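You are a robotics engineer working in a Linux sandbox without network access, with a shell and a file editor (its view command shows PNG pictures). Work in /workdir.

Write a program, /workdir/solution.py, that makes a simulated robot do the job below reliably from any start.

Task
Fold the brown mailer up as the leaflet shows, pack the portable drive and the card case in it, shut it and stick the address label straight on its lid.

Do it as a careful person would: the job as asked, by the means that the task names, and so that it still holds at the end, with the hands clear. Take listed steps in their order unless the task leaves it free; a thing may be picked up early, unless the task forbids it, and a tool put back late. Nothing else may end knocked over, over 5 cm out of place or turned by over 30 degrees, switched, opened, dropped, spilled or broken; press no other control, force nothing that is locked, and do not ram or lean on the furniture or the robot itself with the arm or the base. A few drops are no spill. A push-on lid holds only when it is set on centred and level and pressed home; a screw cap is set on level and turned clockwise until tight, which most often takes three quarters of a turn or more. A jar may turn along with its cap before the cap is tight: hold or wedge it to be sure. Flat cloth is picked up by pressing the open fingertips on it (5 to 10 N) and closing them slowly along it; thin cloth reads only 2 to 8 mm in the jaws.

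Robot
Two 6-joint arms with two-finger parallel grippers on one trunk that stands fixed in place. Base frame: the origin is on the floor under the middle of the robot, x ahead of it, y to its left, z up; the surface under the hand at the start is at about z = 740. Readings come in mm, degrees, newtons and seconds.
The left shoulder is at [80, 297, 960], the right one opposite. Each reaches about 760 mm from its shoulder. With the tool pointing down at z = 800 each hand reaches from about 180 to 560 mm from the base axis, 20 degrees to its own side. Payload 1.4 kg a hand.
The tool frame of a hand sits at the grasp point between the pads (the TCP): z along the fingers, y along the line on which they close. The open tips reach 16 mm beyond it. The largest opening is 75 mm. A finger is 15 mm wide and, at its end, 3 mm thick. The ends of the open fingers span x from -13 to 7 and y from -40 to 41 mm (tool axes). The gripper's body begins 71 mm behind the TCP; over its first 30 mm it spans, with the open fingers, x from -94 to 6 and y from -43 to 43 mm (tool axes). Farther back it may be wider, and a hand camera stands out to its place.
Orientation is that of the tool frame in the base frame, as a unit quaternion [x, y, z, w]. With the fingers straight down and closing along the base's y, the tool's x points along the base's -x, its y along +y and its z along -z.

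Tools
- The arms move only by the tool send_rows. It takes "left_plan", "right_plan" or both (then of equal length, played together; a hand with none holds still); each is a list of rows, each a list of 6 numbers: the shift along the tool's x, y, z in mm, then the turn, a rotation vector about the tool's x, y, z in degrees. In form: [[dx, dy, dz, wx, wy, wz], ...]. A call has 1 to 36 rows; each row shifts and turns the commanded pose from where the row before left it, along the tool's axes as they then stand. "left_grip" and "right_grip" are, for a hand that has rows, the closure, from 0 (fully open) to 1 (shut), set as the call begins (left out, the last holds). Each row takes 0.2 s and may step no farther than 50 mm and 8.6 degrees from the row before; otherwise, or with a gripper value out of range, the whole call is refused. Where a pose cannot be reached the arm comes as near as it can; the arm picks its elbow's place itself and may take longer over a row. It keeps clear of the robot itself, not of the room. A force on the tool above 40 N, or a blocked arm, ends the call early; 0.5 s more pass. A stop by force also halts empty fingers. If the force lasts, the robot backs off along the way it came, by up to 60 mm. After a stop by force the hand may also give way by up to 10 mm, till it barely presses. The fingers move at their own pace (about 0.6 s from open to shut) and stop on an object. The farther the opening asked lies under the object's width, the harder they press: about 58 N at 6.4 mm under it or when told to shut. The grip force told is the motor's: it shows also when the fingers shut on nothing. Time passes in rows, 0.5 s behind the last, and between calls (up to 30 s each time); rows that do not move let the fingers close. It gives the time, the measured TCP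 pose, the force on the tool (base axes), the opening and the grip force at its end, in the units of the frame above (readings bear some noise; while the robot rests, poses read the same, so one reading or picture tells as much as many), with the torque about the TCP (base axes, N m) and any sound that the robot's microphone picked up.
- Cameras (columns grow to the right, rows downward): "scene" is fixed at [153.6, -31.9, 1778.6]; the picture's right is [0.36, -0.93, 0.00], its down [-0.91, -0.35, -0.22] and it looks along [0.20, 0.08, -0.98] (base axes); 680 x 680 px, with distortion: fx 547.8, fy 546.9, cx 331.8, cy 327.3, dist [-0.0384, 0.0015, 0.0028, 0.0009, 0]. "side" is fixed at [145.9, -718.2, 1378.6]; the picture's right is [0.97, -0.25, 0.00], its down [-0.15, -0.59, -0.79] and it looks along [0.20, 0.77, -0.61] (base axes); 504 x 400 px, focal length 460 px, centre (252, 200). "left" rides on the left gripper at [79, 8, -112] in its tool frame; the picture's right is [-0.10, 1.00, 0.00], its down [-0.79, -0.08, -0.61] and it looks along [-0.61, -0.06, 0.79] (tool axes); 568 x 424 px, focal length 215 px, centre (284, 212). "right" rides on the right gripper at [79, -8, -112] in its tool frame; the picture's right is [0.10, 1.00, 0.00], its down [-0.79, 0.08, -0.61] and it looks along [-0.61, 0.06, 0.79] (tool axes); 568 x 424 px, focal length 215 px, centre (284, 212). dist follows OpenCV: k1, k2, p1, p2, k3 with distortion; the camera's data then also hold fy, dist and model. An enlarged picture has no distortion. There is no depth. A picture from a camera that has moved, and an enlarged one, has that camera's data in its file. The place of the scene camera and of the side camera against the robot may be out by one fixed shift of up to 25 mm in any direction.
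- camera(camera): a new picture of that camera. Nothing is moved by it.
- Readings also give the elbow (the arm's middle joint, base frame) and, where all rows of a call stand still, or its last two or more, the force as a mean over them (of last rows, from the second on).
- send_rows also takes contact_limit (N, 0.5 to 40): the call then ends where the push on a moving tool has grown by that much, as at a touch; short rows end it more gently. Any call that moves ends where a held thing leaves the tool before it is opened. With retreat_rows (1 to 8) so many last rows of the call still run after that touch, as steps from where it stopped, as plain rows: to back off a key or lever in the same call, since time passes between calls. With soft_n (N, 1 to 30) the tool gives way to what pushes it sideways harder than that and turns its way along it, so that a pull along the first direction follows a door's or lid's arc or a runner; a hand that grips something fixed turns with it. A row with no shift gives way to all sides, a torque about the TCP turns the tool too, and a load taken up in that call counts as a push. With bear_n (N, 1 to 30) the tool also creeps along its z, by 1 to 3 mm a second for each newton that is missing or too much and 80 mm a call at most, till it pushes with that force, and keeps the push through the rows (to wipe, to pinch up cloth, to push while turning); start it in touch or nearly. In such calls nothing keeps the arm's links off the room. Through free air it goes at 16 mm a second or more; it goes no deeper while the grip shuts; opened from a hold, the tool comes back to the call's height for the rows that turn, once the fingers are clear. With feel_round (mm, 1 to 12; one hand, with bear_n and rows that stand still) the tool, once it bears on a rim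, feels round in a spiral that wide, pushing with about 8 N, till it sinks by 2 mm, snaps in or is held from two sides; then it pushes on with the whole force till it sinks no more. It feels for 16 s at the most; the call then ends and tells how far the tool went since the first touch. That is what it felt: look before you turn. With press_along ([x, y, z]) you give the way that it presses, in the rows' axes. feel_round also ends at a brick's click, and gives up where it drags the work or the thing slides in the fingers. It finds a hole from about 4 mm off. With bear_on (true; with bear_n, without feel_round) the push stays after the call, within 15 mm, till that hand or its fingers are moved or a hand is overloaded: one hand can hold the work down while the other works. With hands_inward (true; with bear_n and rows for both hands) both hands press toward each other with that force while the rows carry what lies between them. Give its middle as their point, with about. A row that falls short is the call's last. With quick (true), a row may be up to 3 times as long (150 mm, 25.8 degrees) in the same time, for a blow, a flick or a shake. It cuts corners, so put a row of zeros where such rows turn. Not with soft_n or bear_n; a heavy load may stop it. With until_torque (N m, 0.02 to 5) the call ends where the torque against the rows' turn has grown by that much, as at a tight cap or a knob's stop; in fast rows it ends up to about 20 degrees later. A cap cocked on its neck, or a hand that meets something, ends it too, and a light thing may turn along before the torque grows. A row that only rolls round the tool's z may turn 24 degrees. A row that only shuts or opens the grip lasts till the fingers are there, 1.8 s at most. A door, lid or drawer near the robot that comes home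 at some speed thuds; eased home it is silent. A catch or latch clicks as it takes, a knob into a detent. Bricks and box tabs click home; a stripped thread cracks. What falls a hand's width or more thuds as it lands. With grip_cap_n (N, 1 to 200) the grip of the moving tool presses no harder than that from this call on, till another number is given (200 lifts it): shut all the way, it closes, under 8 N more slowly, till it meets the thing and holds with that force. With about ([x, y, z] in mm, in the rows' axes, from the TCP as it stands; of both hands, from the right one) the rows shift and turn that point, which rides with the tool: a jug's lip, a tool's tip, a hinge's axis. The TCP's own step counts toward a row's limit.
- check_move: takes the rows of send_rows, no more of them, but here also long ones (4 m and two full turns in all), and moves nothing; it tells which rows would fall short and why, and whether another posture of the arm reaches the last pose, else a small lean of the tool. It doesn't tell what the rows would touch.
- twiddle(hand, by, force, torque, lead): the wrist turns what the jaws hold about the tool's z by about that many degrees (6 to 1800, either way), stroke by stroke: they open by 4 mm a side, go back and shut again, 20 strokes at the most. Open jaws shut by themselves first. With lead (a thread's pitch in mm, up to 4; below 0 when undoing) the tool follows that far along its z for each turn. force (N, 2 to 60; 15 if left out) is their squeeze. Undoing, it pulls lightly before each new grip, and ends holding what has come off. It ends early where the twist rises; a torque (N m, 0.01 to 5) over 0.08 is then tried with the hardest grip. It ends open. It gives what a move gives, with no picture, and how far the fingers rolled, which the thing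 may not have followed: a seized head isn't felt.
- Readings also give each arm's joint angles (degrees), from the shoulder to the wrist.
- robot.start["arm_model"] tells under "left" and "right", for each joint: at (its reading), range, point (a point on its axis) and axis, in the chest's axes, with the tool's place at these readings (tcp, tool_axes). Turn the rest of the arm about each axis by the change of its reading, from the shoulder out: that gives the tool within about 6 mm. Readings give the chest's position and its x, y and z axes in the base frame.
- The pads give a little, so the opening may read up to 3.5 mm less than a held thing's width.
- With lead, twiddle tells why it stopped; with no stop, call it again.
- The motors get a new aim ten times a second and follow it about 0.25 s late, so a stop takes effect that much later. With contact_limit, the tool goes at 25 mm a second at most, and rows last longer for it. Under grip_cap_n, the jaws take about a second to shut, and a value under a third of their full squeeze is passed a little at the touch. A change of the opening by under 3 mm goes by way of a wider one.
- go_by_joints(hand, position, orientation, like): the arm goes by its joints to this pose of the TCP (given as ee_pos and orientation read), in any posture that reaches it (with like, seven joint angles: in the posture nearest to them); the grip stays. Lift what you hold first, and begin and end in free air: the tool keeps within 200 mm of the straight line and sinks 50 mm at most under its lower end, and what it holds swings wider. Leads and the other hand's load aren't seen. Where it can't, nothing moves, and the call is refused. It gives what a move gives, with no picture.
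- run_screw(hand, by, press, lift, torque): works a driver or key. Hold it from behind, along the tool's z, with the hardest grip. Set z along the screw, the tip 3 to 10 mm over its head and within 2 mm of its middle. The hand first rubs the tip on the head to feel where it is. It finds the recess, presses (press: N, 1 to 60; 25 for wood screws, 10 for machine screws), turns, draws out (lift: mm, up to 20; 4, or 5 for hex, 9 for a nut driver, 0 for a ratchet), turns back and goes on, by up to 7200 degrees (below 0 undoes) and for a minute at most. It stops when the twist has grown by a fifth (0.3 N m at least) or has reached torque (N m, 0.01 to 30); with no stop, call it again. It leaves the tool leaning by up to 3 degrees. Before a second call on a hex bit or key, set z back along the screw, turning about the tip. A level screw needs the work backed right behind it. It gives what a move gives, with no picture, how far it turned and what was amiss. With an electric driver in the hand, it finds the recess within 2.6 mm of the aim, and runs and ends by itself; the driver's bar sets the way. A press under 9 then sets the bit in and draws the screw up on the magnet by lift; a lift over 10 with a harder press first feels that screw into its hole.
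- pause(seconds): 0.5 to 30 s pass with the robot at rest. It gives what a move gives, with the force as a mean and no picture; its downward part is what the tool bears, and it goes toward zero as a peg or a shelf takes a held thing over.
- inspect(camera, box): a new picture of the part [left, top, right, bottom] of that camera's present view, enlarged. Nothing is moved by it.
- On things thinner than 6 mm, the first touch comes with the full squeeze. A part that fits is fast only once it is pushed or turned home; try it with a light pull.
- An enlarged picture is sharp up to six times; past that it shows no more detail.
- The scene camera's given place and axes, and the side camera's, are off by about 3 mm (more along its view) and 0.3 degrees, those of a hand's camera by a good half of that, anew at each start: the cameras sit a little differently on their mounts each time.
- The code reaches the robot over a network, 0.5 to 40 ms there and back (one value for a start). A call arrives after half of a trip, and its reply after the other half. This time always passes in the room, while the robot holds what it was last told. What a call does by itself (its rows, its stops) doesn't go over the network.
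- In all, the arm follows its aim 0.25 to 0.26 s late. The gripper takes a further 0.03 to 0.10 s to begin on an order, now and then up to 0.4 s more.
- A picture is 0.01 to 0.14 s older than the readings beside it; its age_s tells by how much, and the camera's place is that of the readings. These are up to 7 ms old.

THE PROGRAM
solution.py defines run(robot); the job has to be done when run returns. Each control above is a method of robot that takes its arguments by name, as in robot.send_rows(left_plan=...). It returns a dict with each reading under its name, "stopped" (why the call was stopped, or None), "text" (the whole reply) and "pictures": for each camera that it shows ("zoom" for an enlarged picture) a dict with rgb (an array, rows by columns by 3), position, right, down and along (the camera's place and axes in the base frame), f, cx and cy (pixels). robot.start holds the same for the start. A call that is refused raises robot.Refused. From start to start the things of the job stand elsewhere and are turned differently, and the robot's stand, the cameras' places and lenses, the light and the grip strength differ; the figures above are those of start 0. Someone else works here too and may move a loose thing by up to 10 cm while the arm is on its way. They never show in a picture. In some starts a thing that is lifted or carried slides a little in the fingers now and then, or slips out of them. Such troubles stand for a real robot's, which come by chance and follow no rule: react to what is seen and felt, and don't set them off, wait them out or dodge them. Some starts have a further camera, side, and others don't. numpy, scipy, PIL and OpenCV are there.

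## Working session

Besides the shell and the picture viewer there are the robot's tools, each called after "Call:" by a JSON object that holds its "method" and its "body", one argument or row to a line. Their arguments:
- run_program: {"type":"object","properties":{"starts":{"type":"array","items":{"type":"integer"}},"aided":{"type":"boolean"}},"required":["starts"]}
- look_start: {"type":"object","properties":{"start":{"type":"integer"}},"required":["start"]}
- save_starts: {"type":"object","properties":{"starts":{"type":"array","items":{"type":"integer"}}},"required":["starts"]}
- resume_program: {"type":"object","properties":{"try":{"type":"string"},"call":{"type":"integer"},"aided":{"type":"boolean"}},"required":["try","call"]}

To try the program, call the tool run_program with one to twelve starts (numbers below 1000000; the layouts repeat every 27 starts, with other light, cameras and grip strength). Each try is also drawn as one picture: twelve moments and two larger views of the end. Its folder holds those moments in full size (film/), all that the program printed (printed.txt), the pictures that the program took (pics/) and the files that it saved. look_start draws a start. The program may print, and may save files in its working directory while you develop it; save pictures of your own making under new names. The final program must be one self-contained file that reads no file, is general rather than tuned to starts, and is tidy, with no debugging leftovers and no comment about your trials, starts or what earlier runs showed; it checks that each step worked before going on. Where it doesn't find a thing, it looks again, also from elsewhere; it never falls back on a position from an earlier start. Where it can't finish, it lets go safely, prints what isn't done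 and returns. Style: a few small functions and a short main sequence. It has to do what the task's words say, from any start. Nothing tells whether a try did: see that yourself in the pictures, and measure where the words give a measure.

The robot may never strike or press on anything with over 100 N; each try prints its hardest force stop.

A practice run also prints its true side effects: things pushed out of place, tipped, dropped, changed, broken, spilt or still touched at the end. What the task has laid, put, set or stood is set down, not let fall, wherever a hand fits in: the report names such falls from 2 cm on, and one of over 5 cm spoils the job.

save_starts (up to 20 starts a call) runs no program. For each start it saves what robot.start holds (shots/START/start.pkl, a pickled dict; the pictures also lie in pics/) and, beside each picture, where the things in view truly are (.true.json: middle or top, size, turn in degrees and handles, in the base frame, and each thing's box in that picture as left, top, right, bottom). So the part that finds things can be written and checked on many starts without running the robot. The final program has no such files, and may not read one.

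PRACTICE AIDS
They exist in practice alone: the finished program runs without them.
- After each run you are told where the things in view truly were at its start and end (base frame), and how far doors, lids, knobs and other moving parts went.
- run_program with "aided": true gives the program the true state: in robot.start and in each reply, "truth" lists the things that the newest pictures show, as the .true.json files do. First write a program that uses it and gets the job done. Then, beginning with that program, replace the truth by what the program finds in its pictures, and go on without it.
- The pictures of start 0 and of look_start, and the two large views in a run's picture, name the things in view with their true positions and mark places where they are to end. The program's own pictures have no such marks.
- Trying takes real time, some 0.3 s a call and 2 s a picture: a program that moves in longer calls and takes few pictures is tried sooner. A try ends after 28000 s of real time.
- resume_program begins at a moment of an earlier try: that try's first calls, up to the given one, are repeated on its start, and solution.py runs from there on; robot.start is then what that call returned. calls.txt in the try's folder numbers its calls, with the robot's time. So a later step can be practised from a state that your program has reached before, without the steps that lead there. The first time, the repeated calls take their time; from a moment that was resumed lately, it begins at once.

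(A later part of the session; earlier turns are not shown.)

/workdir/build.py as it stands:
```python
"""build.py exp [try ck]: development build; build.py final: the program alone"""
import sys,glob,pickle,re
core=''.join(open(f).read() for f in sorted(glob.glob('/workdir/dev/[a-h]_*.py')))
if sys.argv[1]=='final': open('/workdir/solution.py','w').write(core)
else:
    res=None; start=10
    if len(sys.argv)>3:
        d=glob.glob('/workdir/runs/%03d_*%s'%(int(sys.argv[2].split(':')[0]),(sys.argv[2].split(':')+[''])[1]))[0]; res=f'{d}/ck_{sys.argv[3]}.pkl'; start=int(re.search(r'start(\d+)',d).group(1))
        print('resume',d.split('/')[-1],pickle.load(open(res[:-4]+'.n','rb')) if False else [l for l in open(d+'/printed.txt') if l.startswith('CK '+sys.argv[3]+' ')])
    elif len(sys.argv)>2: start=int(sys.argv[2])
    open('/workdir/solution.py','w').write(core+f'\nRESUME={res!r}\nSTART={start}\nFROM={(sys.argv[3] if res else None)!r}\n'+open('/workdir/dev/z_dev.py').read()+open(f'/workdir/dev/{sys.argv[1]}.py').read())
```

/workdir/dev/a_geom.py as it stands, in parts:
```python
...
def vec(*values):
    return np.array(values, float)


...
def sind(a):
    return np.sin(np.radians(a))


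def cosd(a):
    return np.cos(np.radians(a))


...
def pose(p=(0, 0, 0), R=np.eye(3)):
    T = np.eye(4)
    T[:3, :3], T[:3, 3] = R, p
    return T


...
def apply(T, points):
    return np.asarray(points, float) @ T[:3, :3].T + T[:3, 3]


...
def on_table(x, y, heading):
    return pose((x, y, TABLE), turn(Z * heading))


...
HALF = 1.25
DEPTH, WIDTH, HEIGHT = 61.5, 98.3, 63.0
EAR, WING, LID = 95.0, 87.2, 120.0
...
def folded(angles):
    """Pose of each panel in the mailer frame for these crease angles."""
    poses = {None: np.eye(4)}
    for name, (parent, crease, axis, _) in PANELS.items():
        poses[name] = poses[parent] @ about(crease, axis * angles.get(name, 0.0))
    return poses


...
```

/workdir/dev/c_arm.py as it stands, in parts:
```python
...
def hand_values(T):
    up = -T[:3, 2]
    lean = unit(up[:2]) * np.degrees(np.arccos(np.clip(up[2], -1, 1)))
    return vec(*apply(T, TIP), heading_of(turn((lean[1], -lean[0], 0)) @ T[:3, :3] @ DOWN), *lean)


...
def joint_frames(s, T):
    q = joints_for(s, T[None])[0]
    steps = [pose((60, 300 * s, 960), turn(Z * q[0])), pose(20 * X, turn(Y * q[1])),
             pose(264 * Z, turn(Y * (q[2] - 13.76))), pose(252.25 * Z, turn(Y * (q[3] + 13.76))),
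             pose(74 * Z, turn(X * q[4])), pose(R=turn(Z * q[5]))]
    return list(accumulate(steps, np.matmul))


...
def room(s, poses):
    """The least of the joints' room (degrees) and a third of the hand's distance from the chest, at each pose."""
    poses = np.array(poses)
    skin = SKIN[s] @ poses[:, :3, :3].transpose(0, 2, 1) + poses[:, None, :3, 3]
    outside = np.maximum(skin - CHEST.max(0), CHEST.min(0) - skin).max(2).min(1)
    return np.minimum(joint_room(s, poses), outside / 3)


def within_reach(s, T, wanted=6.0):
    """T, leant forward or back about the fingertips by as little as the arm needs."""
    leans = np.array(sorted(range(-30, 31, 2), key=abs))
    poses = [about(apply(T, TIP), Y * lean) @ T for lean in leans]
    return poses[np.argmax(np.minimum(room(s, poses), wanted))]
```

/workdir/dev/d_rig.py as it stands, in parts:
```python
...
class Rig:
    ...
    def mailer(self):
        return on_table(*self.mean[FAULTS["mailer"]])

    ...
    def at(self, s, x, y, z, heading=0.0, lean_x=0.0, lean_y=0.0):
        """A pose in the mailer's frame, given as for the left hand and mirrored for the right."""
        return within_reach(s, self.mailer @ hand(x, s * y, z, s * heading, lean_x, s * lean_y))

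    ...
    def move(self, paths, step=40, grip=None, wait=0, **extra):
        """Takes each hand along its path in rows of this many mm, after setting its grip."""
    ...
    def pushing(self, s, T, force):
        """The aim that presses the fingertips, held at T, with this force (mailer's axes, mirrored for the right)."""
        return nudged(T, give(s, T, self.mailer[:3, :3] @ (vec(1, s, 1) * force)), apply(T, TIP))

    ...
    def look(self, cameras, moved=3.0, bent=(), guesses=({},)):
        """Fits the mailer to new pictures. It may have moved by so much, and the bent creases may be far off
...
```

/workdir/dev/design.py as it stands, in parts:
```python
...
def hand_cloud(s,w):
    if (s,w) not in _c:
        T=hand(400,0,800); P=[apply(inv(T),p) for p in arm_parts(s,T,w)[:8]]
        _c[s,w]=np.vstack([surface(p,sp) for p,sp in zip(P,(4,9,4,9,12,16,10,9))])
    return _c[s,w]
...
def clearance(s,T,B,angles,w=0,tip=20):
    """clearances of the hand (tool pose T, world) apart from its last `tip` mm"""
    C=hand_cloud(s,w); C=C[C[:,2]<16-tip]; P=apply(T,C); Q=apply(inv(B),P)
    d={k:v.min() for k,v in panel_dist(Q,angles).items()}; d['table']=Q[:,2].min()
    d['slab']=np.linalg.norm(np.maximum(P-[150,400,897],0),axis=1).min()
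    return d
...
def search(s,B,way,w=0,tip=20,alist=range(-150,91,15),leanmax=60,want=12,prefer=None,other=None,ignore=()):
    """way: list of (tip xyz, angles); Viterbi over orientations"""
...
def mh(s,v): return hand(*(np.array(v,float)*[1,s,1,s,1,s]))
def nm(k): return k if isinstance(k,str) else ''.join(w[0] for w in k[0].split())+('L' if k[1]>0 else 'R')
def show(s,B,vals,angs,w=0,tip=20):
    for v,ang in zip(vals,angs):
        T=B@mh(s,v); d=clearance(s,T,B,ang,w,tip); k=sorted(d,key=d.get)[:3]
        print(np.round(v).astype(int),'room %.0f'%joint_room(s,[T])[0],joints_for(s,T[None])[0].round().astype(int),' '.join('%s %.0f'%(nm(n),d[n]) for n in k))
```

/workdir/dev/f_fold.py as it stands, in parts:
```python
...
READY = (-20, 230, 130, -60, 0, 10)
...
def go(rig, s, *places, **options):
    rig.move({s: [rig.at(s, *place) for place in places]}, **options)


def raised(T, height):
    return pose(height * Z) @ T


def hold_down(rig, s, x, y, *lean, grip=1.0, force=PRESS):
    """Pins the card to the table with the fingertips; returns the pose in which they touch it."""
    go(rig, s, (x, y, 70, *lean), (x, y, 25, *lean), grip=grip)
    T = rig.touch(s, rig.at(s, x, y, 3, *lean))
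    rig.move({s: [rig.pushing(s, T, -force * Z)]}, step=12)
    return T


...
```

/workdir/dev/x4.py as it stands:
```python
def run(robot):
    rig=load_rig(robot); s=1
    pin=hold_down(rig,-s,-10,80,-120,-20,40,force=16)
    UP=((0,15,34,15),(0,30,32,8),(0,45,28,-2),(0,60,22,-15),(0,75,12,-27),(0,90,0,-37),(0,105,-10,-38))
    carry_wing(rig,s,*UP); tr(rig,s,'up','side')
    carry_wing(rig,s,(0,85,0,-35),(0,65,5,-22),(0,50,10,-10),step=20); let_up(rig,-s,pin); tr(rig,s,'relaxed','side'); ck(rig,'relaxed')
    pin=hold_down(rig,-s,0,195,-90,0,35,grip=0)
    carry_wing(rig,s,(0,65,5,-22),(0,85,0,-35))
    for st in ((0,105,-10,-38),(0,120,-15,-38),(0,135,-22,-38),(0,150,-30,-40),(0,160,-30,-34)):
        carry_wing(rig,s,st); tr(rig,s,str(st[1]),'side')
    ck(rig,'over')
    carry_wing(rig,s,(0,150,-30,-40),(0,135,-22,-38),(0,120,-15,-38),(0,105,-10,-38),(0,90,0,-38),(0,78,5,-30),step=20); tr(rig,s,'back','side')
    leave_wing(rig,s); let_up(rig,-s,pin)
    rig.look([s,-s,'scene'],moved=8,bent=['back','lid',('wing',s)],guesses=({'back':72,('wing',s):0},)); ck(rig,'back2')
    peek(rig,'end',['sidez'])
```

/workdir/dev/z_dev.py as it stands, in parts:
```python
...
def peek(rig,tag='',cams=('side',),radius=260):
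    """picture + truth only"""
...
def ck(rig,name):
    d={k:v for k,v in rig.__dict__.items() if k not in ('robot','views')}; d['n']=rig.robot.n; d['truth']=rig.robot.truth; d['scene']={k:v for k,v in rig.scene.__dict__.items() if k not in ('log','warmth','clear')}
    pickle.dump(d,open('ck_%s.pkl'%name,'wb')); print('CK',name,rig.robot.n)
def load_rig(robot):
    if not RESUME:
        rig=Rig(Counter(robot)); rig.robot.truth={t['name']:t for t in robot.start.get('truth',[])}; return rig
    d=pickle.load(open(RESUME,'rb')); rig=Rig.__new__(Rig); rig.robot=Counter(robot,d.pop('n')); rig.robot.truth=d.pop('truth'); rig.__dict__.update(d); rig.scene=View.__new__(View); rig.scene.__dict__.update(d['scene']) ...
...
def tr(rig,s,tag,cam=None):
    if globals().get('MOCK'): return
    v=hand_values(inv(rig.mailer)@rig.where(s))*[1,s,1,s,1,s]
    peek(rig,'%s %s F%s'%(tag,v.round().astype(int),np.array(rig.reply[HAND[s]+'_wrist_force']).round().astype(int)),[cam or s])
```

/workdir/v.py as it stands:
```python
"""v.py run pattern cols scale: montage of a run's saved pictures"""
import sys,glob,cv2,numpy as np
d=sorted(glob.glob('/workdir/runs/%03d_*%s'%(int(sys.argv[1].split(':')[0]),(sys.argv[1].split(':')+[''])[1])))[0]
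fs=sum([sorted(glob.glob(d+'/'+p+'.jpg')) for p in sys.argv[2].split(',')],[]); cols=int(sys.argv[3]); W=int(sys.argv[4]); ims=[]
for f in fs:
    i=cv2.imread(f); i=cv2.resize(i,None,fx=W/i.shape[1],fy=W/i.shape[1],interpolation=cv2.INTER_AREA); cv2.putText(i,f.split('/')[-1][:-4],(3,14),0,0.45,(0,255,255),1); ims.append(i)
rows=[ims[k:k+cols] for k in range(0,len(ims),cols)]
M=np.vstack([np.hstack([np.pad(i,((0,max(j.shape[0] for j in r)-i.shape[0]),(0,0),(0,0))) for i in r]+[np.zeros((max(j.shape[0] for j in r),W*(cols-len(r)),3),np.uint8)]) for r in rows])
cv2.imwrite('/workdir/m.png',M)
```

Call:
{"method": "resume_program", "body": {
  "try": "041_start10",
  "call": 65,
  "aided": true
}}

```text
start 10: the program ran to its end; ended at 135 s after 43 calls; force stops 0; side effects: none; picture: runs/042_start10/film.png
truly, at the start (base frame, mm): brown mailer middle [397.0, -44.0, 741.0], turned -90.0 degrees; portable drive middle [362.0, 283.0, 749.0], turned -15.0 degrees; brown mailer inside top [401.0, -44.0, 743.0], turned -90.0 degrees; card case middle [584.0, 210.0, 748.0], turned 147.0 degrees; address label middle [527.0, -394.0, 815.0], turned -88.0 degrees; brown mailer right front ear middle [304.0, -166.0, 741.0], turned to -0.0 degrees (shut 90.0, open 0.0); brown mailer front wall middle [304.0, -44.0, 741.0], turned to 0.0 degrees (shut 90.0, open 0.0); brown mailer right outer wall middle [396.0, -174.0, 741.0], turned to 0.0 degrees (shut 90.0, open 0.0); brown mailer right wall top middle [396.0, -209.0, 741.0], turned to 0.0 degrees (shut 90.0, open 0.0); brown mailer right inner wall middle [395.0, -243.0, 741.0], turned to 0.0 degrees (shut 90.0, open 0.0); brown mailer right back ear middle [488.0, -167.0, 741.0],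 turned to 0.0 degrees (shut 90.0, open 0.0); brown mailer back wall middle [490.0, -45.0, 741.0], turned to -0.0 degrees (shut 90.0, open 0.0); brown mailer left front ear middle [306.0, 79.0, 741.0], turned to -0.0 degrees (shut 90.0, open 0.0); brown mailer left outer wall middle [397.0, 86.0, 741.0], turned to 0.0 degrees (shut 90.0, open 0.0); brown mailer left wall top middle [397.0, 121.0, 741.0], turned to 0.0 degrees (shut 90.0, open 0.0); brown mailer right lid wing middle [581.0, -156.0, 741.0], turned to 0.0 degrees (shut 90.0, open 0.0)
truly, at the end (base frame, mm): brown mailer middle [406.0, -58.0, 742.0], turned -94.0 degrees; portable drive middle [362.0, 283.0, 749.0], turned -15.0 degrees; brown mailer inside top [410.0, -58.0, 743.0], turned -94.0 degrees; card case middle [584.0, 210.0, 748.0], turned 147.0 degrees; address label middle [527.0, -394.0, 815.0], turned -88.0 degrees; brown mailer left lid wing middle [504.0, 47.0, 862.0], turned to 3.3 degrees (shut 90.0, open 0.0); brown mailer right inner wall middle [394.0, -257.0, 741.0], turned to 0.2 degrees (shut 90.0, open 0.0); brown mailer right wall top middle [396.0, -222.0, 742.0], turned to -0.2 degrees (shut 90.0, open 0.0); brown mailer right outer wall middle [398.0, -187.0, 742.0], turned to 0.0 degrees (shut 90.0, open 0.0); brown mailer right back ear middle [469.0, -184.0, 770.0], turned to -1.2 degrees (shut 90.0, open 0.0); brown mailer right lid wing middle [491.0, -174.0, 861.0], turned to 0.2 degrees (shut 90.0, open 0.0); brown mailer right front ear middle [310.0, -174.0, 754.0], turned to 0.7 degrees (shut 90.0, open 0.0); brown mailer left back ear middle [484.0, 60.0, 770.0], turned to -1.2 degrees (shut 90.0, open 0.0); brown mailer left wall top middle [416.0, 107.0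, 742.0], turned to 0.0 degrees (shut 90.0, open 0.0); brown mailer left inner wall middle [418.0, 141.0, 742.0], turned to -0.0 degrees (shut 90.0, open 0.0); brown mailer lid middle [498.0, -63.0, 860.0], turned to 5.6 degrees (shut 90.0, open 0.0)
truly, parts that move: brown mailer right front ear turns from 90 (shut) to 0 (open) degrees: -0 at the start, -0 to 0.7 on the way, 0.7 at the end; brown mailer front wall turns from 90 (shut) to 0 (open) degrees: 0 at the start, 0 to 56.1 on the way, 24.7 at the end; brown mailer right outer wall turns from 90 (shut) to 0 (open) degrees: 0 at the start, -3.8 to 1.3 on the way, 0 at the end; brown mailer right wall top turns from 90 (shut) to 0 (open) degrees: 0 at the start, -0.5 to 1.1 on the way, -0.2 at the end; brown mailer right inner wall turns from 90 (shut) to 0 (open) degrees: 0 at the start, 0 to 1.8 on the way, 0.2 at the end; brown mailer right back ear turns from 90 (shut) to 0 (open) degrees: 0 at the start, -7.8 to 0.2 on the way, -1.2 at the end; brown mailer back wall turns from 90 (shut) to 0 (open) degrees: -0 at the start, -0.1 to 98.8 on the way, 49 at the end; brown mailer left front ear turns from 90 (shut) to 0 (open) degrees: -0 at the start, -0 to -0 on the way, 0 at the end
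75 up [  45  113  124 -106   -5   49] F[3 9 5]  box [398.7 -52.4  -0.7] true 408 -53 742 -4 t0 front=24/25 back=-1/99 lid=3/9 wL=37/-5
79 relaxed [148 102 103 -49  -2  75] F[0 0 0]  box [398.7 -52.4  -0.7] true 406 -54 742 -3 t0 front=25/25 back=99/49 lid=9/2 wL=-5/13
CK relaxed 79
90 105 [  42  109  125 -107   -4   50] F[3 7 5]  box [398.7 -52.4  -0.7] true 405 -54 742 -3 t1 front=25/? back=49/? lid=2/7 wL=13/-5
92 120 [  13  111  113 -118  -11   48] F[2 9 6]  box [398.7 -52.4  -0.7] true 405 -55 742 -3 t0 front=25/? back=49/? lid=7/7 wL=-5/-11
94 135 [ -12  110   97 -131  -17   46] F[1 7 4]  box [398.7 -52.4  -0.7] true 406 -57 742 -4 t0 front=25/? back=49/? lid=7/? wL=-11/-19
96 150 [ -26  109   82 -142  -29   42] F[-3 10  9]  box [398.7 -52.4  -0.7] true 407 -58 741 -4 t0 front=25/? back=49/? lid=7/? beL=-0/-4 wL=-19/-26 beR=-1/-4
98 160 [ -32  107   71 -149  -34   48] F[1 8 8]  box [398.7 -52.4  -0.7] true 409 -59 741 -4 t0 front=25/? back=49/? lid=7/? beL=-4/-8 wL=-26/-26 beR=-4/-8
CK over 98
100 back [ 92 105 123 -79   1  58] F[-2  0 -1]  box [398.7 -52.4  -0.7] true 406 -59 743 -3 t1 front=25/? back=49/? lid=7/4 beL=-8/-1 wL=-26/8 beR=-8/-1 oR=0/-4
107 look[1, -1, 'scene'] q0.90 box [404.4 -58.4  -3.4] true 406 -58 742 -4 t0 front=25/? back=73/? lid=6/6 wL=4/3
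CK back2 107
108 end  box [404.4 -58.4  -3.4] true 406 -58 742 -4 t0 front=25/? back=73/? lid=6/6 wL=4/3
```

```bash
cd /workdir; ls runs/042_start10; python3 v.py 42 'r098*,r108*,o107*' 3 480
```

```text
calls.txt
ck_back2.pkl
ck_over.pkl
ck_relaxed.pkl
film
film.png
o107_-1.jpg
o107_1.jpg
o107_scene.jpg
pics
printed.txt
r075_side.jpg
r079_side.jpg
r090_side.jpg
r092_side.jpg
r094_side.jpg
r096_side.jpg
r098_side.jpg
r100_side.jpg
r107_-1.jpg
r107_1.jpg
r107_scene.jpg
r108_sidez.jpg
solution.py
```

View /workdir/m.png

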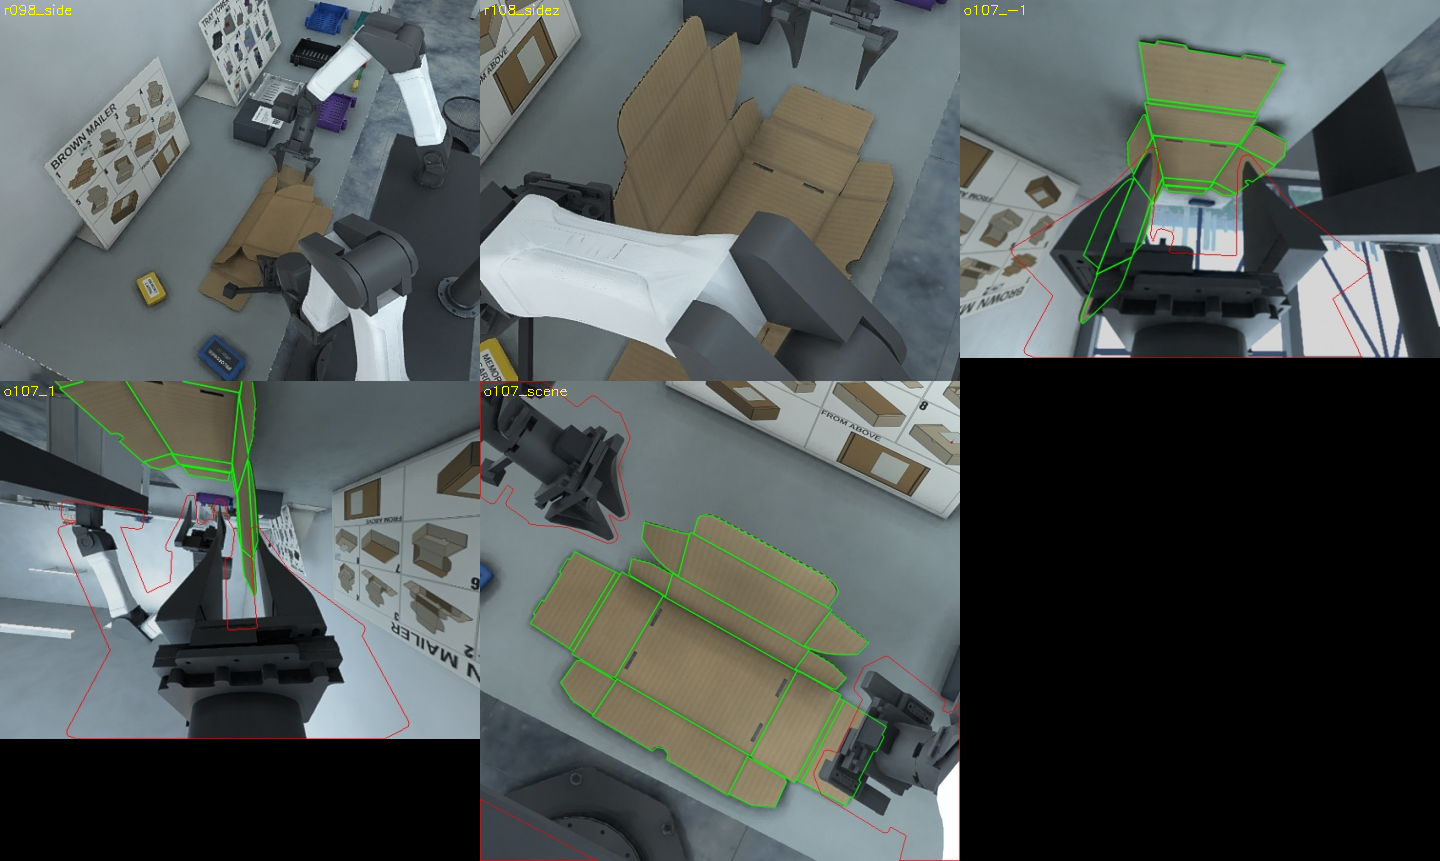

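```bash
cd /workdir
cat > t.py <<'E'
exec(open('dev/design.py').read())
B=on_table(400,-50,0); s=1
base={'front':85,'back':75,'lid':5}
for name,sg in (('front ear',-1),('back ear',1)):
    way=[]
    for e in (-15,0,30,60,90,120,150,170):
        a={**base,(name,s):max(e,0)}
        p=apply(folded({**base,(name,s):e})[name,s],(sg*(DEPTH+18),EAR+44,HALF-5))
        way.append((p,a))
    print(name); search(s,B,way,tip=25,want=14,alist=range(-150,76,15))
E
python3 t.py
```

```text
front ear
[-79 136  18  60 -30  30] room 15 [-25  29 160 -49  14 -90] feL 13 table 28 slab 30
[-68 139  19  60 -40  30] room 11 [-26  37 164 -70   8 -90] feL 10 slab 23 table 27
[-45 136  21  60 -30  40] room 22 [-16  37 153 -54  27 -87] table 13 feL 14 iL 21
[-28 121  22  60 -20  40] room 32 [-16  35 140 -30  31 -86] feL 13 table 18 iL 20
[-19 100  23  60 -10  40] room 32 [-18  38 128 -11  34 -86] feL 13 iL 16 table 19
[-23  77  23  60   0  40] room 32 [-20  42 117   5  37 -86] iL 12 feL 13 table 15
[-37  59  21  75  20  30] room 21 [-24  51  94  41  35 -97] feL 12 tL 17 oL 17
[-51  53  20  75  30  20] room 21 [-27  59  78  63  31 -97] wL 9 feL 13 beL 13
back ear
[ 82 136  14 -75  20  50] room 13 [-12  76  42  75  53  69] wL 4 beL 11 table 13
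[ 71 139  17 -60 -50  20] room 42 [-34  38 133 -44 -10  31] beL 13 feL 17 oL 22
[ 49 136  23 -30 -60   0] room 44 [-43  39 131 -42 -36   5] front -0 feL -0 table 11
[ 32 121  28 -15 -30  50] room 43 [-16  38 132 -40  35 -18] beL 11 table 19 wL 27
[ 24 100  30 -15 -30  40] room 45 [-24  33 130 -29  22 -18] beL 13 wL 18 oL 37
[ 27  77  29 -15 -40  30] room 44 [-34  32 131 -34   2 -20] beL 14 wL 29 feL 30
[ 41  59  25 -15 -50  20] room 48 [-42  37 127 -36 -16 -19] table 16 beL 18 feL 24
[ 54  53  22 -15 -50  10] room 59 [-45  40 116 -22 -25 -19] feL 15 beL 16 front 16
```

```bash
cd /workdir; cat > t.py <<'E'
exec(open('dev/design.py').read())
s=1
base={'front':85,'back':75,'lid':5}
P={'front ear':((-18,60,-25,25),(0,60,-25,25),(30,60,-20,25),(60,60,-12,28),(90,60,0,28),(120,60,10,25),(150,65,18,15),(172,65,22,10)),
 'back ear':((-18,0,18,45),(0,0,15,45),(30,0,3,48),(60,-5,-16,48),(90,-15,-30,40),(120,-15,-36,30),(150,-15,-42,20),(172,-15,-44,10))}
for B in (on_table(400,-50,0),):
  for name,sg in (('front ear',-1),('back ear',1)):
    vals=[];angs=[]
    for e,*o in P[name]:
        angs.append({**base,(name,s):max(e,0)})
        vals.append(np.r_[apply(folded({**base,(name,s):e})[name,s],(sg*(DEPTH+18),EAR+44,HALF-5)),o])
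    print(name); show(s,B,vals,angs,tip=12)
    for x0,y0 in ((340,-130),(340,60),(440,-130),(440,60)): print(x0,y0,room(s,[on_table(x0,y0,0)@mh(s,v) for v in vals]).round())
E
python3 t.py
```

```text
front ear
[-81 135  18  60 -25  25] room 20 [-26  23 155 -32  11 -90] feL 8 table 23 oL 27
[-68 139  19  60 -25  25] room 22 [-24  23 153 -29  12 -88] feL -1 oL 22 tL 24
[-45 136  21  60 -20  25] room 32 [-22  25 143 -16  15 -86] feL 4 oL 24 tL 24
[-28 121  22  60 -12  28] room 34 [-20  31 130  -3  22 -84] feL 3 oL 24 table 27
[-19 100  23  60   0  28] room 35 [-21  39 113  17  26 -83] feL 3 oL 24 table 27
[-23  77  23  60  10  25] room 34 [-24  46  98  35  27 -84] feL 5 beL 18 wL 20
[-37  59  21  65  18  15] room 26 [-29  52  85  52  22 -92] feL 3 beL 9 wL 14
[-52  52  20  65  22  10] room 24 [-32  55  79  60  20 -94] feL 3 front 9 wL 15
340 -130 [-6. -3.  6. 16. 18. 18. 11. 10.]
340 60 [-6. -3.  6. 19. 33. 41. 38. 35.]
440 -130 [20. 22. 24. 25. 26. 26. 20.  5.]
440 60 [24. 28. 40. 52. 54. 42. 29. 24.]
back ear
[ 84 135  14   0  18  45] room -8 [-10  93   8  86  47  -5] table 10 beL 12 oL 26
[ 71 139  17   0  15  45] room 21 [-10  76  46  67  47  -6] beL -1 table 19 oL 22
[ 49 136  23   0   3  48] room 40 [-10  56  85  32  48 -14] beL -0 wL 24 oL 25
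[ 32 121  28  -5 -16  48] room 47 [-14  40 117 -11  41 -22] beL 3 wL 14 oL 28
[ 24 100  30 -15 -30  40] room 45 [-24  33 130 -29  22 -18] beL 7 wL 18 oL 30
[ 27  77  29 -15 -36  30] room 47 [-33  32 128 -27   5 -20] beL 6 wL 21 feL 30
[ 41  59  25 -15 -42  20] room 54 [-39  35 121 -22 -10 -20] beL 7 feL 18 wL 21
[ 55  52  22 -15 -44  10] room 64 [-43  40 111 -12 -21 -20] beL 6 feL 9 lid 11
340 -130 [38. 41. 43. 28. 19. 16. 19. 21.]
340 60 [16. 24. 41. 28. 19. 16. 19. 21.]
440 -130 [-56. -29.  42.  53.  52.  49.  51.  54.]
440 60 [-54. -30.  29.  40.  50.  46.  48.  54.]
```

```bash
cd /workdir; cat > dev/x5.py <<'E'
def push_front(rig,s,pin):
    def finger(q,force=0):
        edge=vec(-DEPTH-62*cosd(q),25*-1,62*sind(q)+HALF)
        tip=edge+vec(1,0,-13) if q<70 else vec(-DEPTH-49*cosd(q)-4*sind(q),-25,HALF+49*sind(q)-4*cosd(q))
        return rig.pushing(s,rig.at(s,*tip,-90,-25 if q<130 else -15,0),force*vec(sind(q),0,cosd(q)))
    rig.move({s:[rig.at(s,-140,-25,90,-90,-20,0),rig.at(s,-135,-25,13,-90,-25,0)]},grip=1); tr(rig,s,'before',-s)
    for q,f in ((25,0),(45,4),(60,5),(75,6),(90,6),(110,6),(130,6),(150,8),(170,11),(178,14)):
        rig.move({s:[finger(q,f)]},step=8); tr(rig,s,str(q),'side')
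    rig.move({s:[finger(q,f) for q,f in ((160,5),(140,4),(120,2),(100,1),(75,0))]},step=12)
    go(rig,s,(-95,-25,55,-90,-20,0),(-90,0,110,-90,-15,0))
EARS={'front ear':((-18,60,-25,25),(0,60,-25,25),(30,60,-20,25),(60,60,-12,28),(90,60,0,28),(120,60,10,25),(150,62,18,15),(172,62,20,10)),
 'back ear':((-18,0,8,45),(0,0,8,45),(30,0,0,48),(60,-5,-16,48),(90,-15,-30,40),(120,-15,-36,30),(150,-15,-42,20),(172,-15,-44,10))}
def push_ear(rig,s,name):
    sg=1 if name=='back ear' else -1
    def finger(e,*lean):
        T=folded({**rig.angles,(name,s):e})[name,s]
        tip=apply(T,(sg*(DEPTH+17),s*(EAR+44),HALF-4))*[1,s,1]
        return rig.pushing(s,rig.at(s,*tip,*lean),T[:3,2]*[1,s,1]*(2.0 if e>0 else 0))
    way=[finger(*w) for w in EARS[name]]
    rig.move({s:[raised(pose(rig.mailer[:3,1]*40*s)@way[0],80),way[0]]},grip=1); tr(rig,s,'before')
    for w,T in zip(EARS[name][1:],way[1:]):
        rig.move({s:[T]},step=8); tr(rig,s,str(w[0]))
    rig.move({s:way[-2:2:-1]+[raised(pose(rig.mailer[:3,1]*30*s)@way[3],80)]},step=15)
def run(robot):
    rig=load_rig(robot); s=1
    go(rig,s,READY,grip=1)
    pin=hold_down(rig,-s,0,195,-90,0,35,grip=0)
    push_front(rig,s,pin)
    rig.look([s,'scene'],moved=5,bent=['front'],guesses=({'front':80},)); ck(rig,'front')
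    push_ear(rig,s,'front ear')
    rig.look([s,'scene'],bent=['front',('front ear',s)],guesses=({('front ear',s):80},)); ck(rig,'fe')
    go(rig,s,READY)
    push_ear(rig,s,'back ear')
    rig.look([s,'scene'],bent=['back',('back ear',s)],guesses=({('back ear',s):80},)); ck(rig,'be')
    peek(rig,'end',['sidez'])
E
python3 build.py x5 42 back2; python3 dev/mock.py
```

```text
resume 042_start10 ['CK back2 107\n']
  NEAR push_front 705 {'slabl': 12}
CK front 124
CK fe 133
CK be 143
mock ok: 59 s, 36 calls
```

Call:
{"method": "resume_program", "body": {
  "try": "042_start10",
  "call": 107,
  "aided": true
}}

```text
start 10: the program ran to its end; ended at 201 s after 75 calls; force stops 0; side effects: rp box right inner is still touched; picture: runs/043_start10/film.png
truly, at the start (base frame, mm): brown mailer middle [397.0, -44.0, 741.0], turned -90.0 degrees; portable drive middle [362.0, 283.0, 749.0], turned -15.0 degrees; brown mailer inside top [401.0, -44.0, 743.0], turned -90.0 degrees; card case middle [584.0, 210.0, 748.0], turned 147.0 degrees; address label middle [527.0, -394.0, 815.0], turned -88.0 degrees; brown mailer right front ear middle [304.0, -166.0, 741.0], turned to -0.0 degrees (shut 90.0, open 0.0); brown mailer front wall middle [304.0, -44.0, 741.0], turned to 0.0 degrees (shut 90.0, open 0.0); brown mailer right outer wall middle [396.0, -174.0, 741.0], turned to 0.0 degrees (shut 90.0, open 0.0); brown mailer right wall top middle [396.0, -209.0, 741.0], turned to 0.0 degrees (shut 90.0, open 0.0); brown mailer right inner wall middle [395.0, -243.0, 741.0], turned to 0.0 degrees (shut 90.0, open 0.0); brown mailer right back ear middle [488.0, -167.0, 741.0], turned to 0.0 degrees (shut 90.0, open 0.0); brown mailer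 back wall middle [490.0, -45.0, 741.0], turned to -0.0 degrees (shut 90.0, open 0.0); brown mailer left front ear middle [306.0, 79.0, 741.0], turned to -0.0 degrees (shut 90.0, open 0.0); brown mailer left outer wall middle [397.0, 86.0, 741.0], turned to 0.0 degrees (shut 90.0, open 0.0); brown mailer left wall top middle [397.0, 121.0, 741.0], turned to 0.0 degrees (shut 90.0, open 0.0); brown mailer right lid wing middle [581.0, -156.0, 741.0], turned to 0.0 degrees (shut 90.0, open 0.0)
truly, at the end (base frame, mm): brown mailer middle [470.0, -88.0, 742.0], turned -112.0 degrees; portable drive middle [362.0, 283.0, 749.0], turned -15.0 degrees; brown mailer inside top [473.0, -89.0, 743.0], turned -112.0 degrees; card case middle [584.0, 210.0, 748.0], turned 147.0 degrees; address label middle [527.0, -394.0, 815.0], turned -88.0 degrees; brown mailer right inner wall middle [394.0, -272.0, 741.0], turned to 0.5 degrees (shut 90.0, open 0.0); brown mailer right wall top middle [407.0, -240.0, 741.0], turned to -0.0 degrees (shut 90.0, open 0.0); brown mailer right outer wall middle [420.0, -208.0, 742.0], turned to -0.6 degrees (shut 90.0, open 0.0); brown mailer right back ear middle [491.0, -229.0, 770.0], turned to -1.1 degrees (shut 90.0, open 0.0); brown mailer left front ear middle [440.0, 57.0, 764.0], turned to -1.6 degrees (shut 90.0, open 0.0); brown mailer right front ear middle [348.0, -170.0, 765.0], turned to 0.7 degrees (shut 90.0, open 0.0); brown mailer left wall top middle [532.0, 65.0, 742.0], turned to -0.0 degrees (shut 90.0, open 0.0); brown mailer left outer wall middle [519.0, 32.0, 742.0], turned to 0.8 degrees (shut 90.0, open 0.0); brown mailer left inner wall middle [546.0, 96.0, 743.0], turned to -0.0 degrees (shut 90.0, open 0.0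); brown mailer right lid wing middle [522.0, -228.0, 859.0], turned to 0.2 degrees (shut 90.0, open 0.0); brown mailer front wall middle [394.0, -56.0, 765.0], turned to 48.6 degrees (shut 90.0, open 0.0)
truly, parts that move: brown mailer right front ear turns from 90 (shut) to 0 (open) degrees: -0 at the start, -0 to 0.7 on the way, 0.7 at the end; brown mailer front wall turns from 90 (shut) to 0 (open) degrees: 0 at the start, 0 to 101.9 on the way, 48.6 at the end; brown mailer right outer wall turns from 90 (shut) to 0 (open) degrees: 0 at the start, -3.8 to 1.3 on the way, -0.6 at the end; brown mailer right wall top turns from 90 (shut) to 0 (open) degrees: 0 at the start, -0.5 to 1.1 on the way, -0 at the end; brown mailer right inner wall turns from 90 (shut) to 0 (open) degrees: 0 at the start, 0 to 1.8 on the way, 0.5 at the end; brown mailer right back ear turns from 90 (shut) to 0 (open) degrees: 0 at the start, -7.8 to 0.2 on the way, -1.1 at the end; brown mailer back wall turns from 90 (shut) to 0 (open) degrees: -0 at the start, -0 to 98.8 on the way, 68 at the end; brown mailer left front ear turns from 90 (shut) to 0 (open) degrees: -0 at the start, -1.8 to 12.1 on the way, -1.6 at the end
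 142
144 before [-74 135  21  59 -25  25] F[0 1 2]  box [404.4 -58.4  -3.4] true 460 -79 742 -19 t0 front=102/52 back=68/? lid=6/? wL=4/?
146 0 [-61 139  19  60 -25  25] F[-1  1  2]  box [404.4 -58.4  -3.4] true 460 -79 742 -19 t0 front=52/52 back=68/? lid=6/? wL=4/?
148 30 [-34 133  17  60 -21  25] F[-2 -1  0]  box [404.4 -58.4  -3.4] true 460 -79 742 -19 t0 front=52/52 back=68/? lid=6/? wL=4/?
150 60 [-20 118  13  60 -13  29] F[-1  1  1]  box [404.4 -58.4  -3.4] true 460 -79 742 -19 t0 front=52/52 back=68/? lid=6/? wL=4/?
152 90 [-18  97  11  60   1  29] F[-4  2  2]  box [404.4 -58.4  -3.4] true 461 -79 742 -19 t0 front=52/59 back=68/? lid=6/? feL=0/7 wL=4/?
154 120 [-26  80  14  60  12  25] F[-2  8  8]  box [404.4 -58.4  -3.4] true 462 -81 742 -20 t0 front=59/67 back=68/? lid=6/? feL=7/11 wL=4/?
156 150 [-43  75  13  63  20  11] F[-3 10  6]  box [404.4 -58.4  -3.4] true 462 -84 741 -20 t0 front=67/64 back=68/? lid=6/? feL=11/11 wL=4/?
158 172 [-60  67  17  63  23   6] F[1 7 3]  box [404.4 -58.4  -3.4] true 462 -84 741 -20 t0 front=64/60 back=68/? lid=6/? feL=11/12 wL=4/?
161 look[1, 'scene'] q0.02 box [404.4 -58.4  -3.4] true 470 -88 742 -22 t0 front=60/52 back=68/? lid=6/? feL=12/1 wL=4/?
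CK fe 161
164 before [ 83 137  10   0   8  45] F[-2  1  2]  box [404.4 -58.4  -3.4] true 470 -88 742 -22 t0 front=60/? back=68/? lid=6/? feL=12/1 wL=4/?
166 0 [ 69 140  13   0   8  45] F[ 3 -1 -1]  box [404.4 -58.4  -3.4] true 470 -88 742 -22 t0 front=60/? back=68/? lid=6/? wL=4/?
168 30 [ 44 134  24   0   1  49] F[ 3  0 -2]  box [404.4 -58.4  -3.4] true 470 -88 742 -22 t0 front=60/51 back=68/? lid=6/? wL=4/?
170 60 [ 30 117  30  -5 -15  49] F[ 3  0 -2]  box [404.4 -58.4  -3.4] true 470 -88 742 -22 t0 front=51/49 back=68/? lid=6/? wL=4/?
172 90 [ 24  94  35 -15 -29  42] F[ 2 -1  0]  box [404.4 -58.4  -3.4] true 470 -88 742 -22 t0 front=49/49 back=68/? lid=6/? wL=4/?
174 120 [ 31  71  34 -15 -36  31] F[-1  1 -1]  box [404.4 -58.4  -3.4] true 470 -88 742 -22 t0 front=49/49 back=68/? lid=6/? wL=4/?
176 150 [ 46  56  30 -15 -43  21] F[ 1  0 -1]  box [404.4 -58.4  -3.4] true 470 -88 742 -22 t0 front=49/49 back=68/? lid=6/? wL=4/?
178 172 [ 62  50  24 -15 -45  11] F[-1  2  0]  box [404.4 -58.4  -3.4] true 470 -88 742 -22 t0 front=49/49 back=68/68 lid=6/? wL=4/?
181 look[1, 'scene'] q0.08 box [404.4 -58.4  -3.4] true 470 -88 742 -22 t0 front=49/49 back=68/? lid=6/? wL=4/?
CK be 181
182 end  box [404.4 -58.4  -3.4] true 470 -88 742 -22 t0 front=49/49 back=68/? lid=6/? wL=4/?
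```

```bash
cd /workdir; head -16 runs/043_start10/printed.txt | cut -c1-150; python3 v.py 43 'r11[5-9]*,r12*,r13[0-8]*' 4 380
```

```text
118 before [-137  -24   11  -90  -21    0] F[0 0 1]  box [404.4 -58.4  -3.4] true 406 -58 742 -4 t0 front=25/25 back=73/73 lid=6/? wL=4/?
120 25 [-119  -24   13  -90  -25    0] F[0 1 1]  box [404.4 -58.4  -3.4] true 406 -58 742 -4 t0 front=25/25 back=73/73 lid=6/? wL=4/?
122 45 [-103  -24   32  -90  -26    0] F[-3  1 -2]  box [404.4 -58.4  -3.4] true 407 -58 742 -4 t0 front=25/43 back=73/73 lid=6/? wL=4/?
124 60 [-88 -22  42 -91 -26  -1] F[-4  2 -1]  box [404.4 -58.4  -3.4] true 411 -59 742 -5 t0 front=43/58 back=73/73 lid=6/6 wL=4/?
126 75 [-72 -22  49 -91 -26  -1] F[-4  2 -1]  box [404.4 -58.4  -3.4] true 413 -59 743 -5 t0 front=58/73 back=73/73 lid=6/6 wL=4/?
128 90 [-61 -21  51 -91 -26  -1] F[-3  3  0]  box [404.4 -58.4  -3.4] true 420 -61 744 -7 t1 front=73/77 back=73/73 lid=6/6 wL=4/?
130 110 [-44 -19  49 -91 -26  -1] F[-4  5  2]  box [404.4 -58.4  -3.4] true 442 -69 743 -14 t1 front=77/76 back=73/69 lid=6/6 wL=4/?
132 130 [-30 -19  43 -91 -16  -1] F[-6  4  4]  box [404.4 -58.4  -3.4] true 460 -79 742 -19 t0 front=76/77 back=69/68 lid=6/6 wL=4/?
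134 150 [-22 -22  27 -91 -15   0] F[-2  0  3]  box [404.4 -58.4  -3.4] true 460 -79 742 -19 t0 front=77/89 back=68/68 lid=6/6 wL=4/?
136 170 [-23 -25   7 -90 -13   1] F[-2  0  4]  box [404.4 -58.4  -3.4] true 460 -79 742 -19 t0 front=89/98 back=68/68 lid=6/6 wL=4/?
138 178 [-25 -28  -1 -89 -12   1] F[-1 -1  8]  box [404.4 -58.4  -3.4] true 460 -79 742 -19 t0 front=98/102 back=68/68 lid=6/6 wL=4/?
142 look[1, 'scene'] q0.09 box [404.4 -58.4  -3.4] true 460 -79 742 -19 t0 front=102/52 back=68/68 lid=6/6 wL=4/?
CK front 142
144 before [-74 135  21  59 -25  25] F[0 1 2]  box [404.4 -58.4  -3.4] true 460 -79 742 -19 t0 front=102/52 back=68/? lid=6/? wL=4/?
146 0 [-61 139  19  60 -25  25] F[-1  1  2]  box [404.4 -58.4  -3.4] true 460 -79 742 -19 t0 front=52/52 back=68/? lid=6/? wL=4/?
148 30 [-34 133  17  60 -21  25] F[-2 -1  0]  box [404.4 -58.4  -3.4] true 460 -79 742 -19 t0 front=52/52 back=68/? lid=6/? wL=4/?
```

View /workdir/m.png

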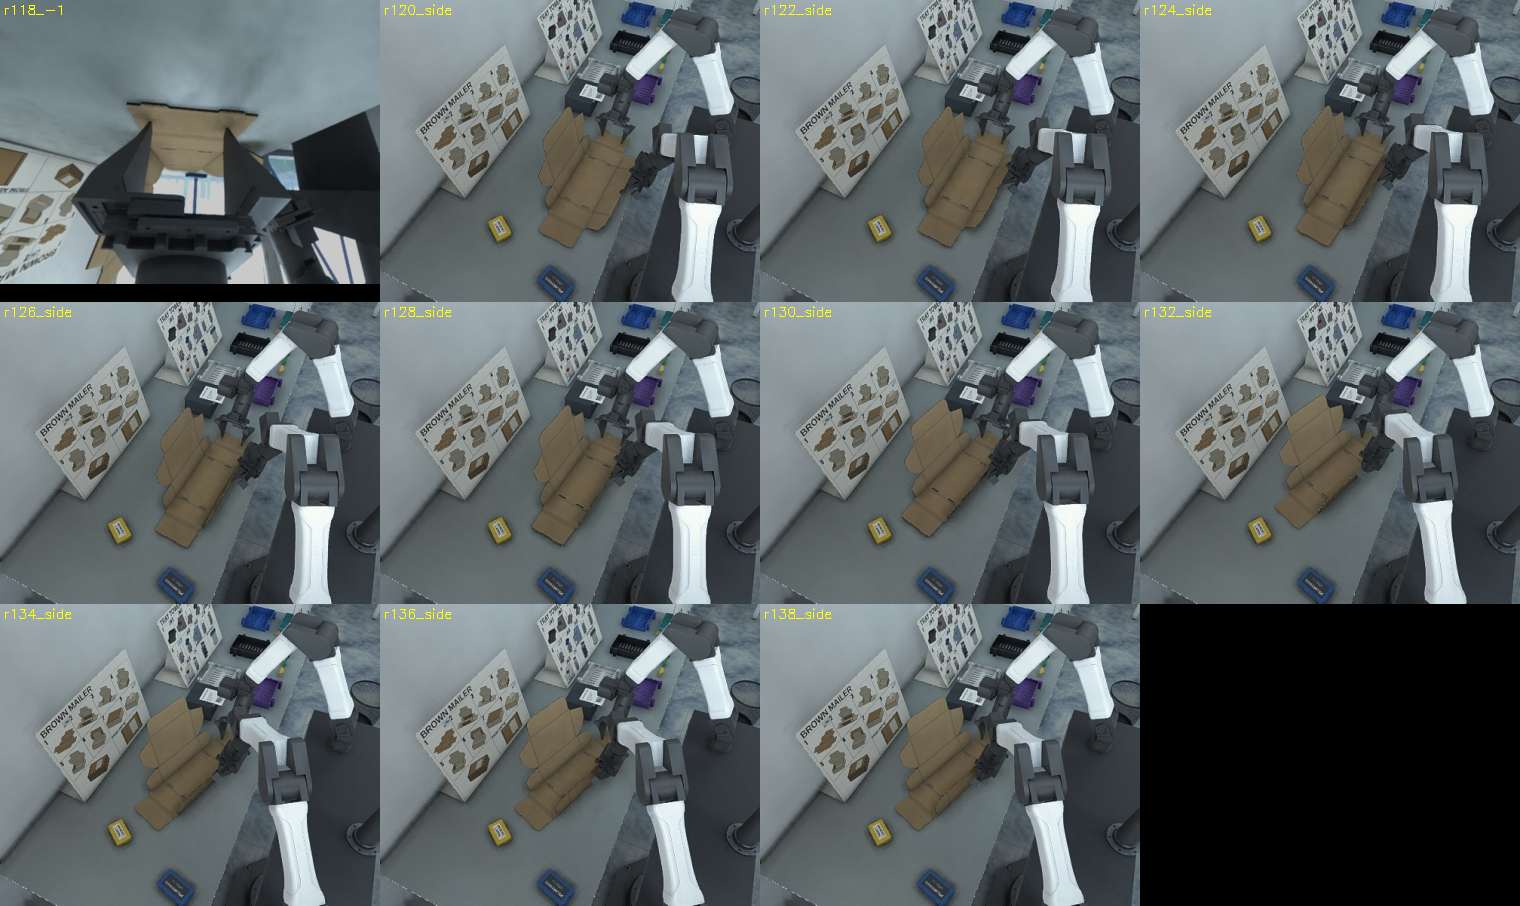

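```bash
cd /workdir; cat >> dev/design.py <<'E'
from scipy.spatial import cKDTree
def body(s,T,w=0):
    F=joint_frames(s,T)
    return np.vstack([apply(T,hand_cloud(s,w)[::2])]+[apply(F[i],[(x,y,z) for z in np.arange(0,L,20) for x in (-r,0,r) for y in (-r,0,r)]) for i,L,r in ((2,252,34),(3,100,32))])
def best_pins(s,B,work,angs,places,heads=(-120,-90,-60,-30,0,30,60),lxs=(-30,-15,0,15),lys=(0,15,30,45),w=0,n=8,ww=0):
    """pins for hand s against the other hand's poses (world)"""
    tree=cKDTree(np.vstack([body(-s,T,ww) for T in work])); out=[]
    for p,a,lx,ly in product(places,heads,lxs,lys):
        T=B@mh(s,(*p,a,lx,ly)); r=room(s,[T])[0]
        if r<8: continue
        c=min(min(clearance(s,T,B,ang,w,tip=35).items(),key=lambda kv:kv[1])[::-1] for ang in angs) if True else 0
        if c[0]<8: continue
        d=tree.query(body(s,T,w),distance_upper_bound=80)[0].min()
        out.append((round(min(d,c[0]*1.5,80)),round(min(d,80)),round(c[0]),nm(c[1]),round(r),p,a,lx,ly))
    for o in sorted(out,reverse=True)[:n]: print(o)
E
sed -i "s/c=min(min(clearance(s,T,B,ang,w,tip=35).items(),key=lambda kv:kv\[1\])\[::-1\] for ang in angs) if True else 0/c=min((min(clearance(s,T,B,ang,w,tip=35).items(),key=lambda kv:kv[1])[::-1] for ang in angs),key=lambda c:c[0])/" dev/design.py
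cat > t.py <<'E'
exec(open('dev/design.py').read())
B=on_table(385,-50,0)
def tip(q,v): return vec(-DEPTH-62*cosd(q)+1,v,62*sind(q)-12) if q<70 else vec(-DEPTH-49*cosd(q)-4*sind(q),v,HALF+49*sind(q)-4*cosd(q))
for v,a,ly in ((-25,60,0),(-25,60,15),(-25,-90,20),(-25,-60,15),(25,-90,25)):
    work=[within_reach(1,B@mh(1,(*tip(q,v),a,-25,ly))) for q in (25,60,90,130,172)]
    print(v,a,ly,room(1,work).round(),[round(hand_values(T)[4]) for T in work])
    best_pins(-1,B,work,[{'back':72,'lid':5,'front':f} for f in (25,172)],[(u,-v+d,3) for u in (20,35) for d in (25,45)],n=4)
E
time python3 t.py
```

```text
-25 60 0 [4. 6. 6. 6. 8.] [5, 3, -5, -21, -25]
(17, 19, 12, 'wR', 45, (20, 70, 3), -60, -15, 45)
(16, 26, 11, 'front', 29, (20, 70, 3), 0, -30, 30)
(13, 13, 14, 'front', 35, (20, 70, 3), -30, -30, 30)
(10, 10, 13, 'beR', 45, (20, 70, 3), -90, 0, 45)
-25 60 15 [ 3.  6.  6. 10. 12.] [4, 4, -27, -25, -25]
(25, 30, 16, 'front', 17, (20, 70, 3), -120, 0, 45)
(25, 27, 17, 'oR', 25, (35, 70, 3), -120, -15, 45)
(21, 35, 14, 'front', 35, (20, 70, 3), -30, -30, 30)
(21, 25, 14, 'iR', 43, (35, 70, 3), -90, -15, 45)
-25 -90 20 [ 7. 12. 21. 26. 31.] [-21, -25, -25, -25, -25]
(7, 7, 11, 'front', 29, (20, 70, 3), 30, -30, 30)
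(5, 5, 14, 'front', 35, (20, 70, 3), -30, -30, 30)
(4, 4, 14, 'wR', 51, (20, 70, 3), -90, 0, 30)
(4, 4, 13, 'beR', 45, (20, 70, 3), -90, 0, 45)
-25 -60 15 [ 6. 10. 19. 29. 35.] [-17, -25, -25, -25, -25]
(4, 4, 11, 'front', 29, (20, 70, 3), 30, -30, 30)
(3, 3, 11, 'front', 29, (20, 50, 3), 30, -30, 30)
(2, 2, 27, 'lid', 60, (35, 70, 3), -90, -15, 0)
(2, 2, 22, 'front', 48, (35, 70, 3), -90, -15, 30)
25 -90 25 [ 7. 13. 19. 26. 31.] [-21, -25, -25, -25, -25]
(13, 13, 11, 'front', 29, (20, 20, 3), 30, -30, 30)
(7, 7, 12, 'lid', 47, (20, 20, 3), -60, -15, 45)
(5, 5, 10, 'front', 29, (20, 20, 3), 0, -30, 30)
(4, 4, 14, 'lid', 59, (20, 20, 3), -90, 0, 30)
real	0m9.414s
user	0m9.142s
sys	0m0.153s
```

```bash
cd /workdir; python3 - <<'E'
s=open('dev/x5.py').read()
a=s.index('def push_front'); b=s.index('EARS=')
s=s[:a]+'''def push_front(rig,s,pin):
    def finger(q,force=0):
        lean=np.clip(q-100,-25,8); face=min(lean+98,q)
        tip=vec(-DEPTH-62*cosd(q),-75,62*sind(q)+HALF)+13*vec(cosd(max(lean+98,q)),0,-sind(max(lean+98,q)))-3.5*vec(sind(q),0,cosd(q))
        return rig.pushing(s,rig.at(s,*tip,-90,lean,33),force*vec(sind(q),0,cosd(q))-2*Z*(q>70)*(force>0))
    rig.move({s:[rig.at(s,-140,-75,90,-90,-20,33),rig.at(s,-135,-75,13,-90,-25,33)]},grip=1); tr(rig,s,'before',-s)
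    for q,f in ((25,0),(45,4),(60,5),(75,5),(90,5),(110,6),(130,6),(150,8),(170,11),(178,14)):
        rig.move({s:[finger(q,f)]},step=8); tr(rig,s,str(q),'side')
    rig.move({s:[finger(q,f) for q,f in ((160,5),(140,4),(120,2),(100,1),(75,0))]},step=12)
    go(rig,s,(-95,-75,55,-90,-20,33),(-90,0,120,-90,-15,20))
'''+s[b:]
s=s.replace('-s,0,195,-90,0,35,grip=0','-s,0,178,-90,0,37,grip=0')
open('dev/x5.py','w').write(s)
E
python3 build.py x5 42 back2; python3 dev/mock.py
```

```text
resume 042_start10 ['CK back2 107\n']
  NEAR push_front 705 {'slabl': 13}
CK front 124
CK fe 133
CK be 143
mock ok: 60 s, 36 calls
```

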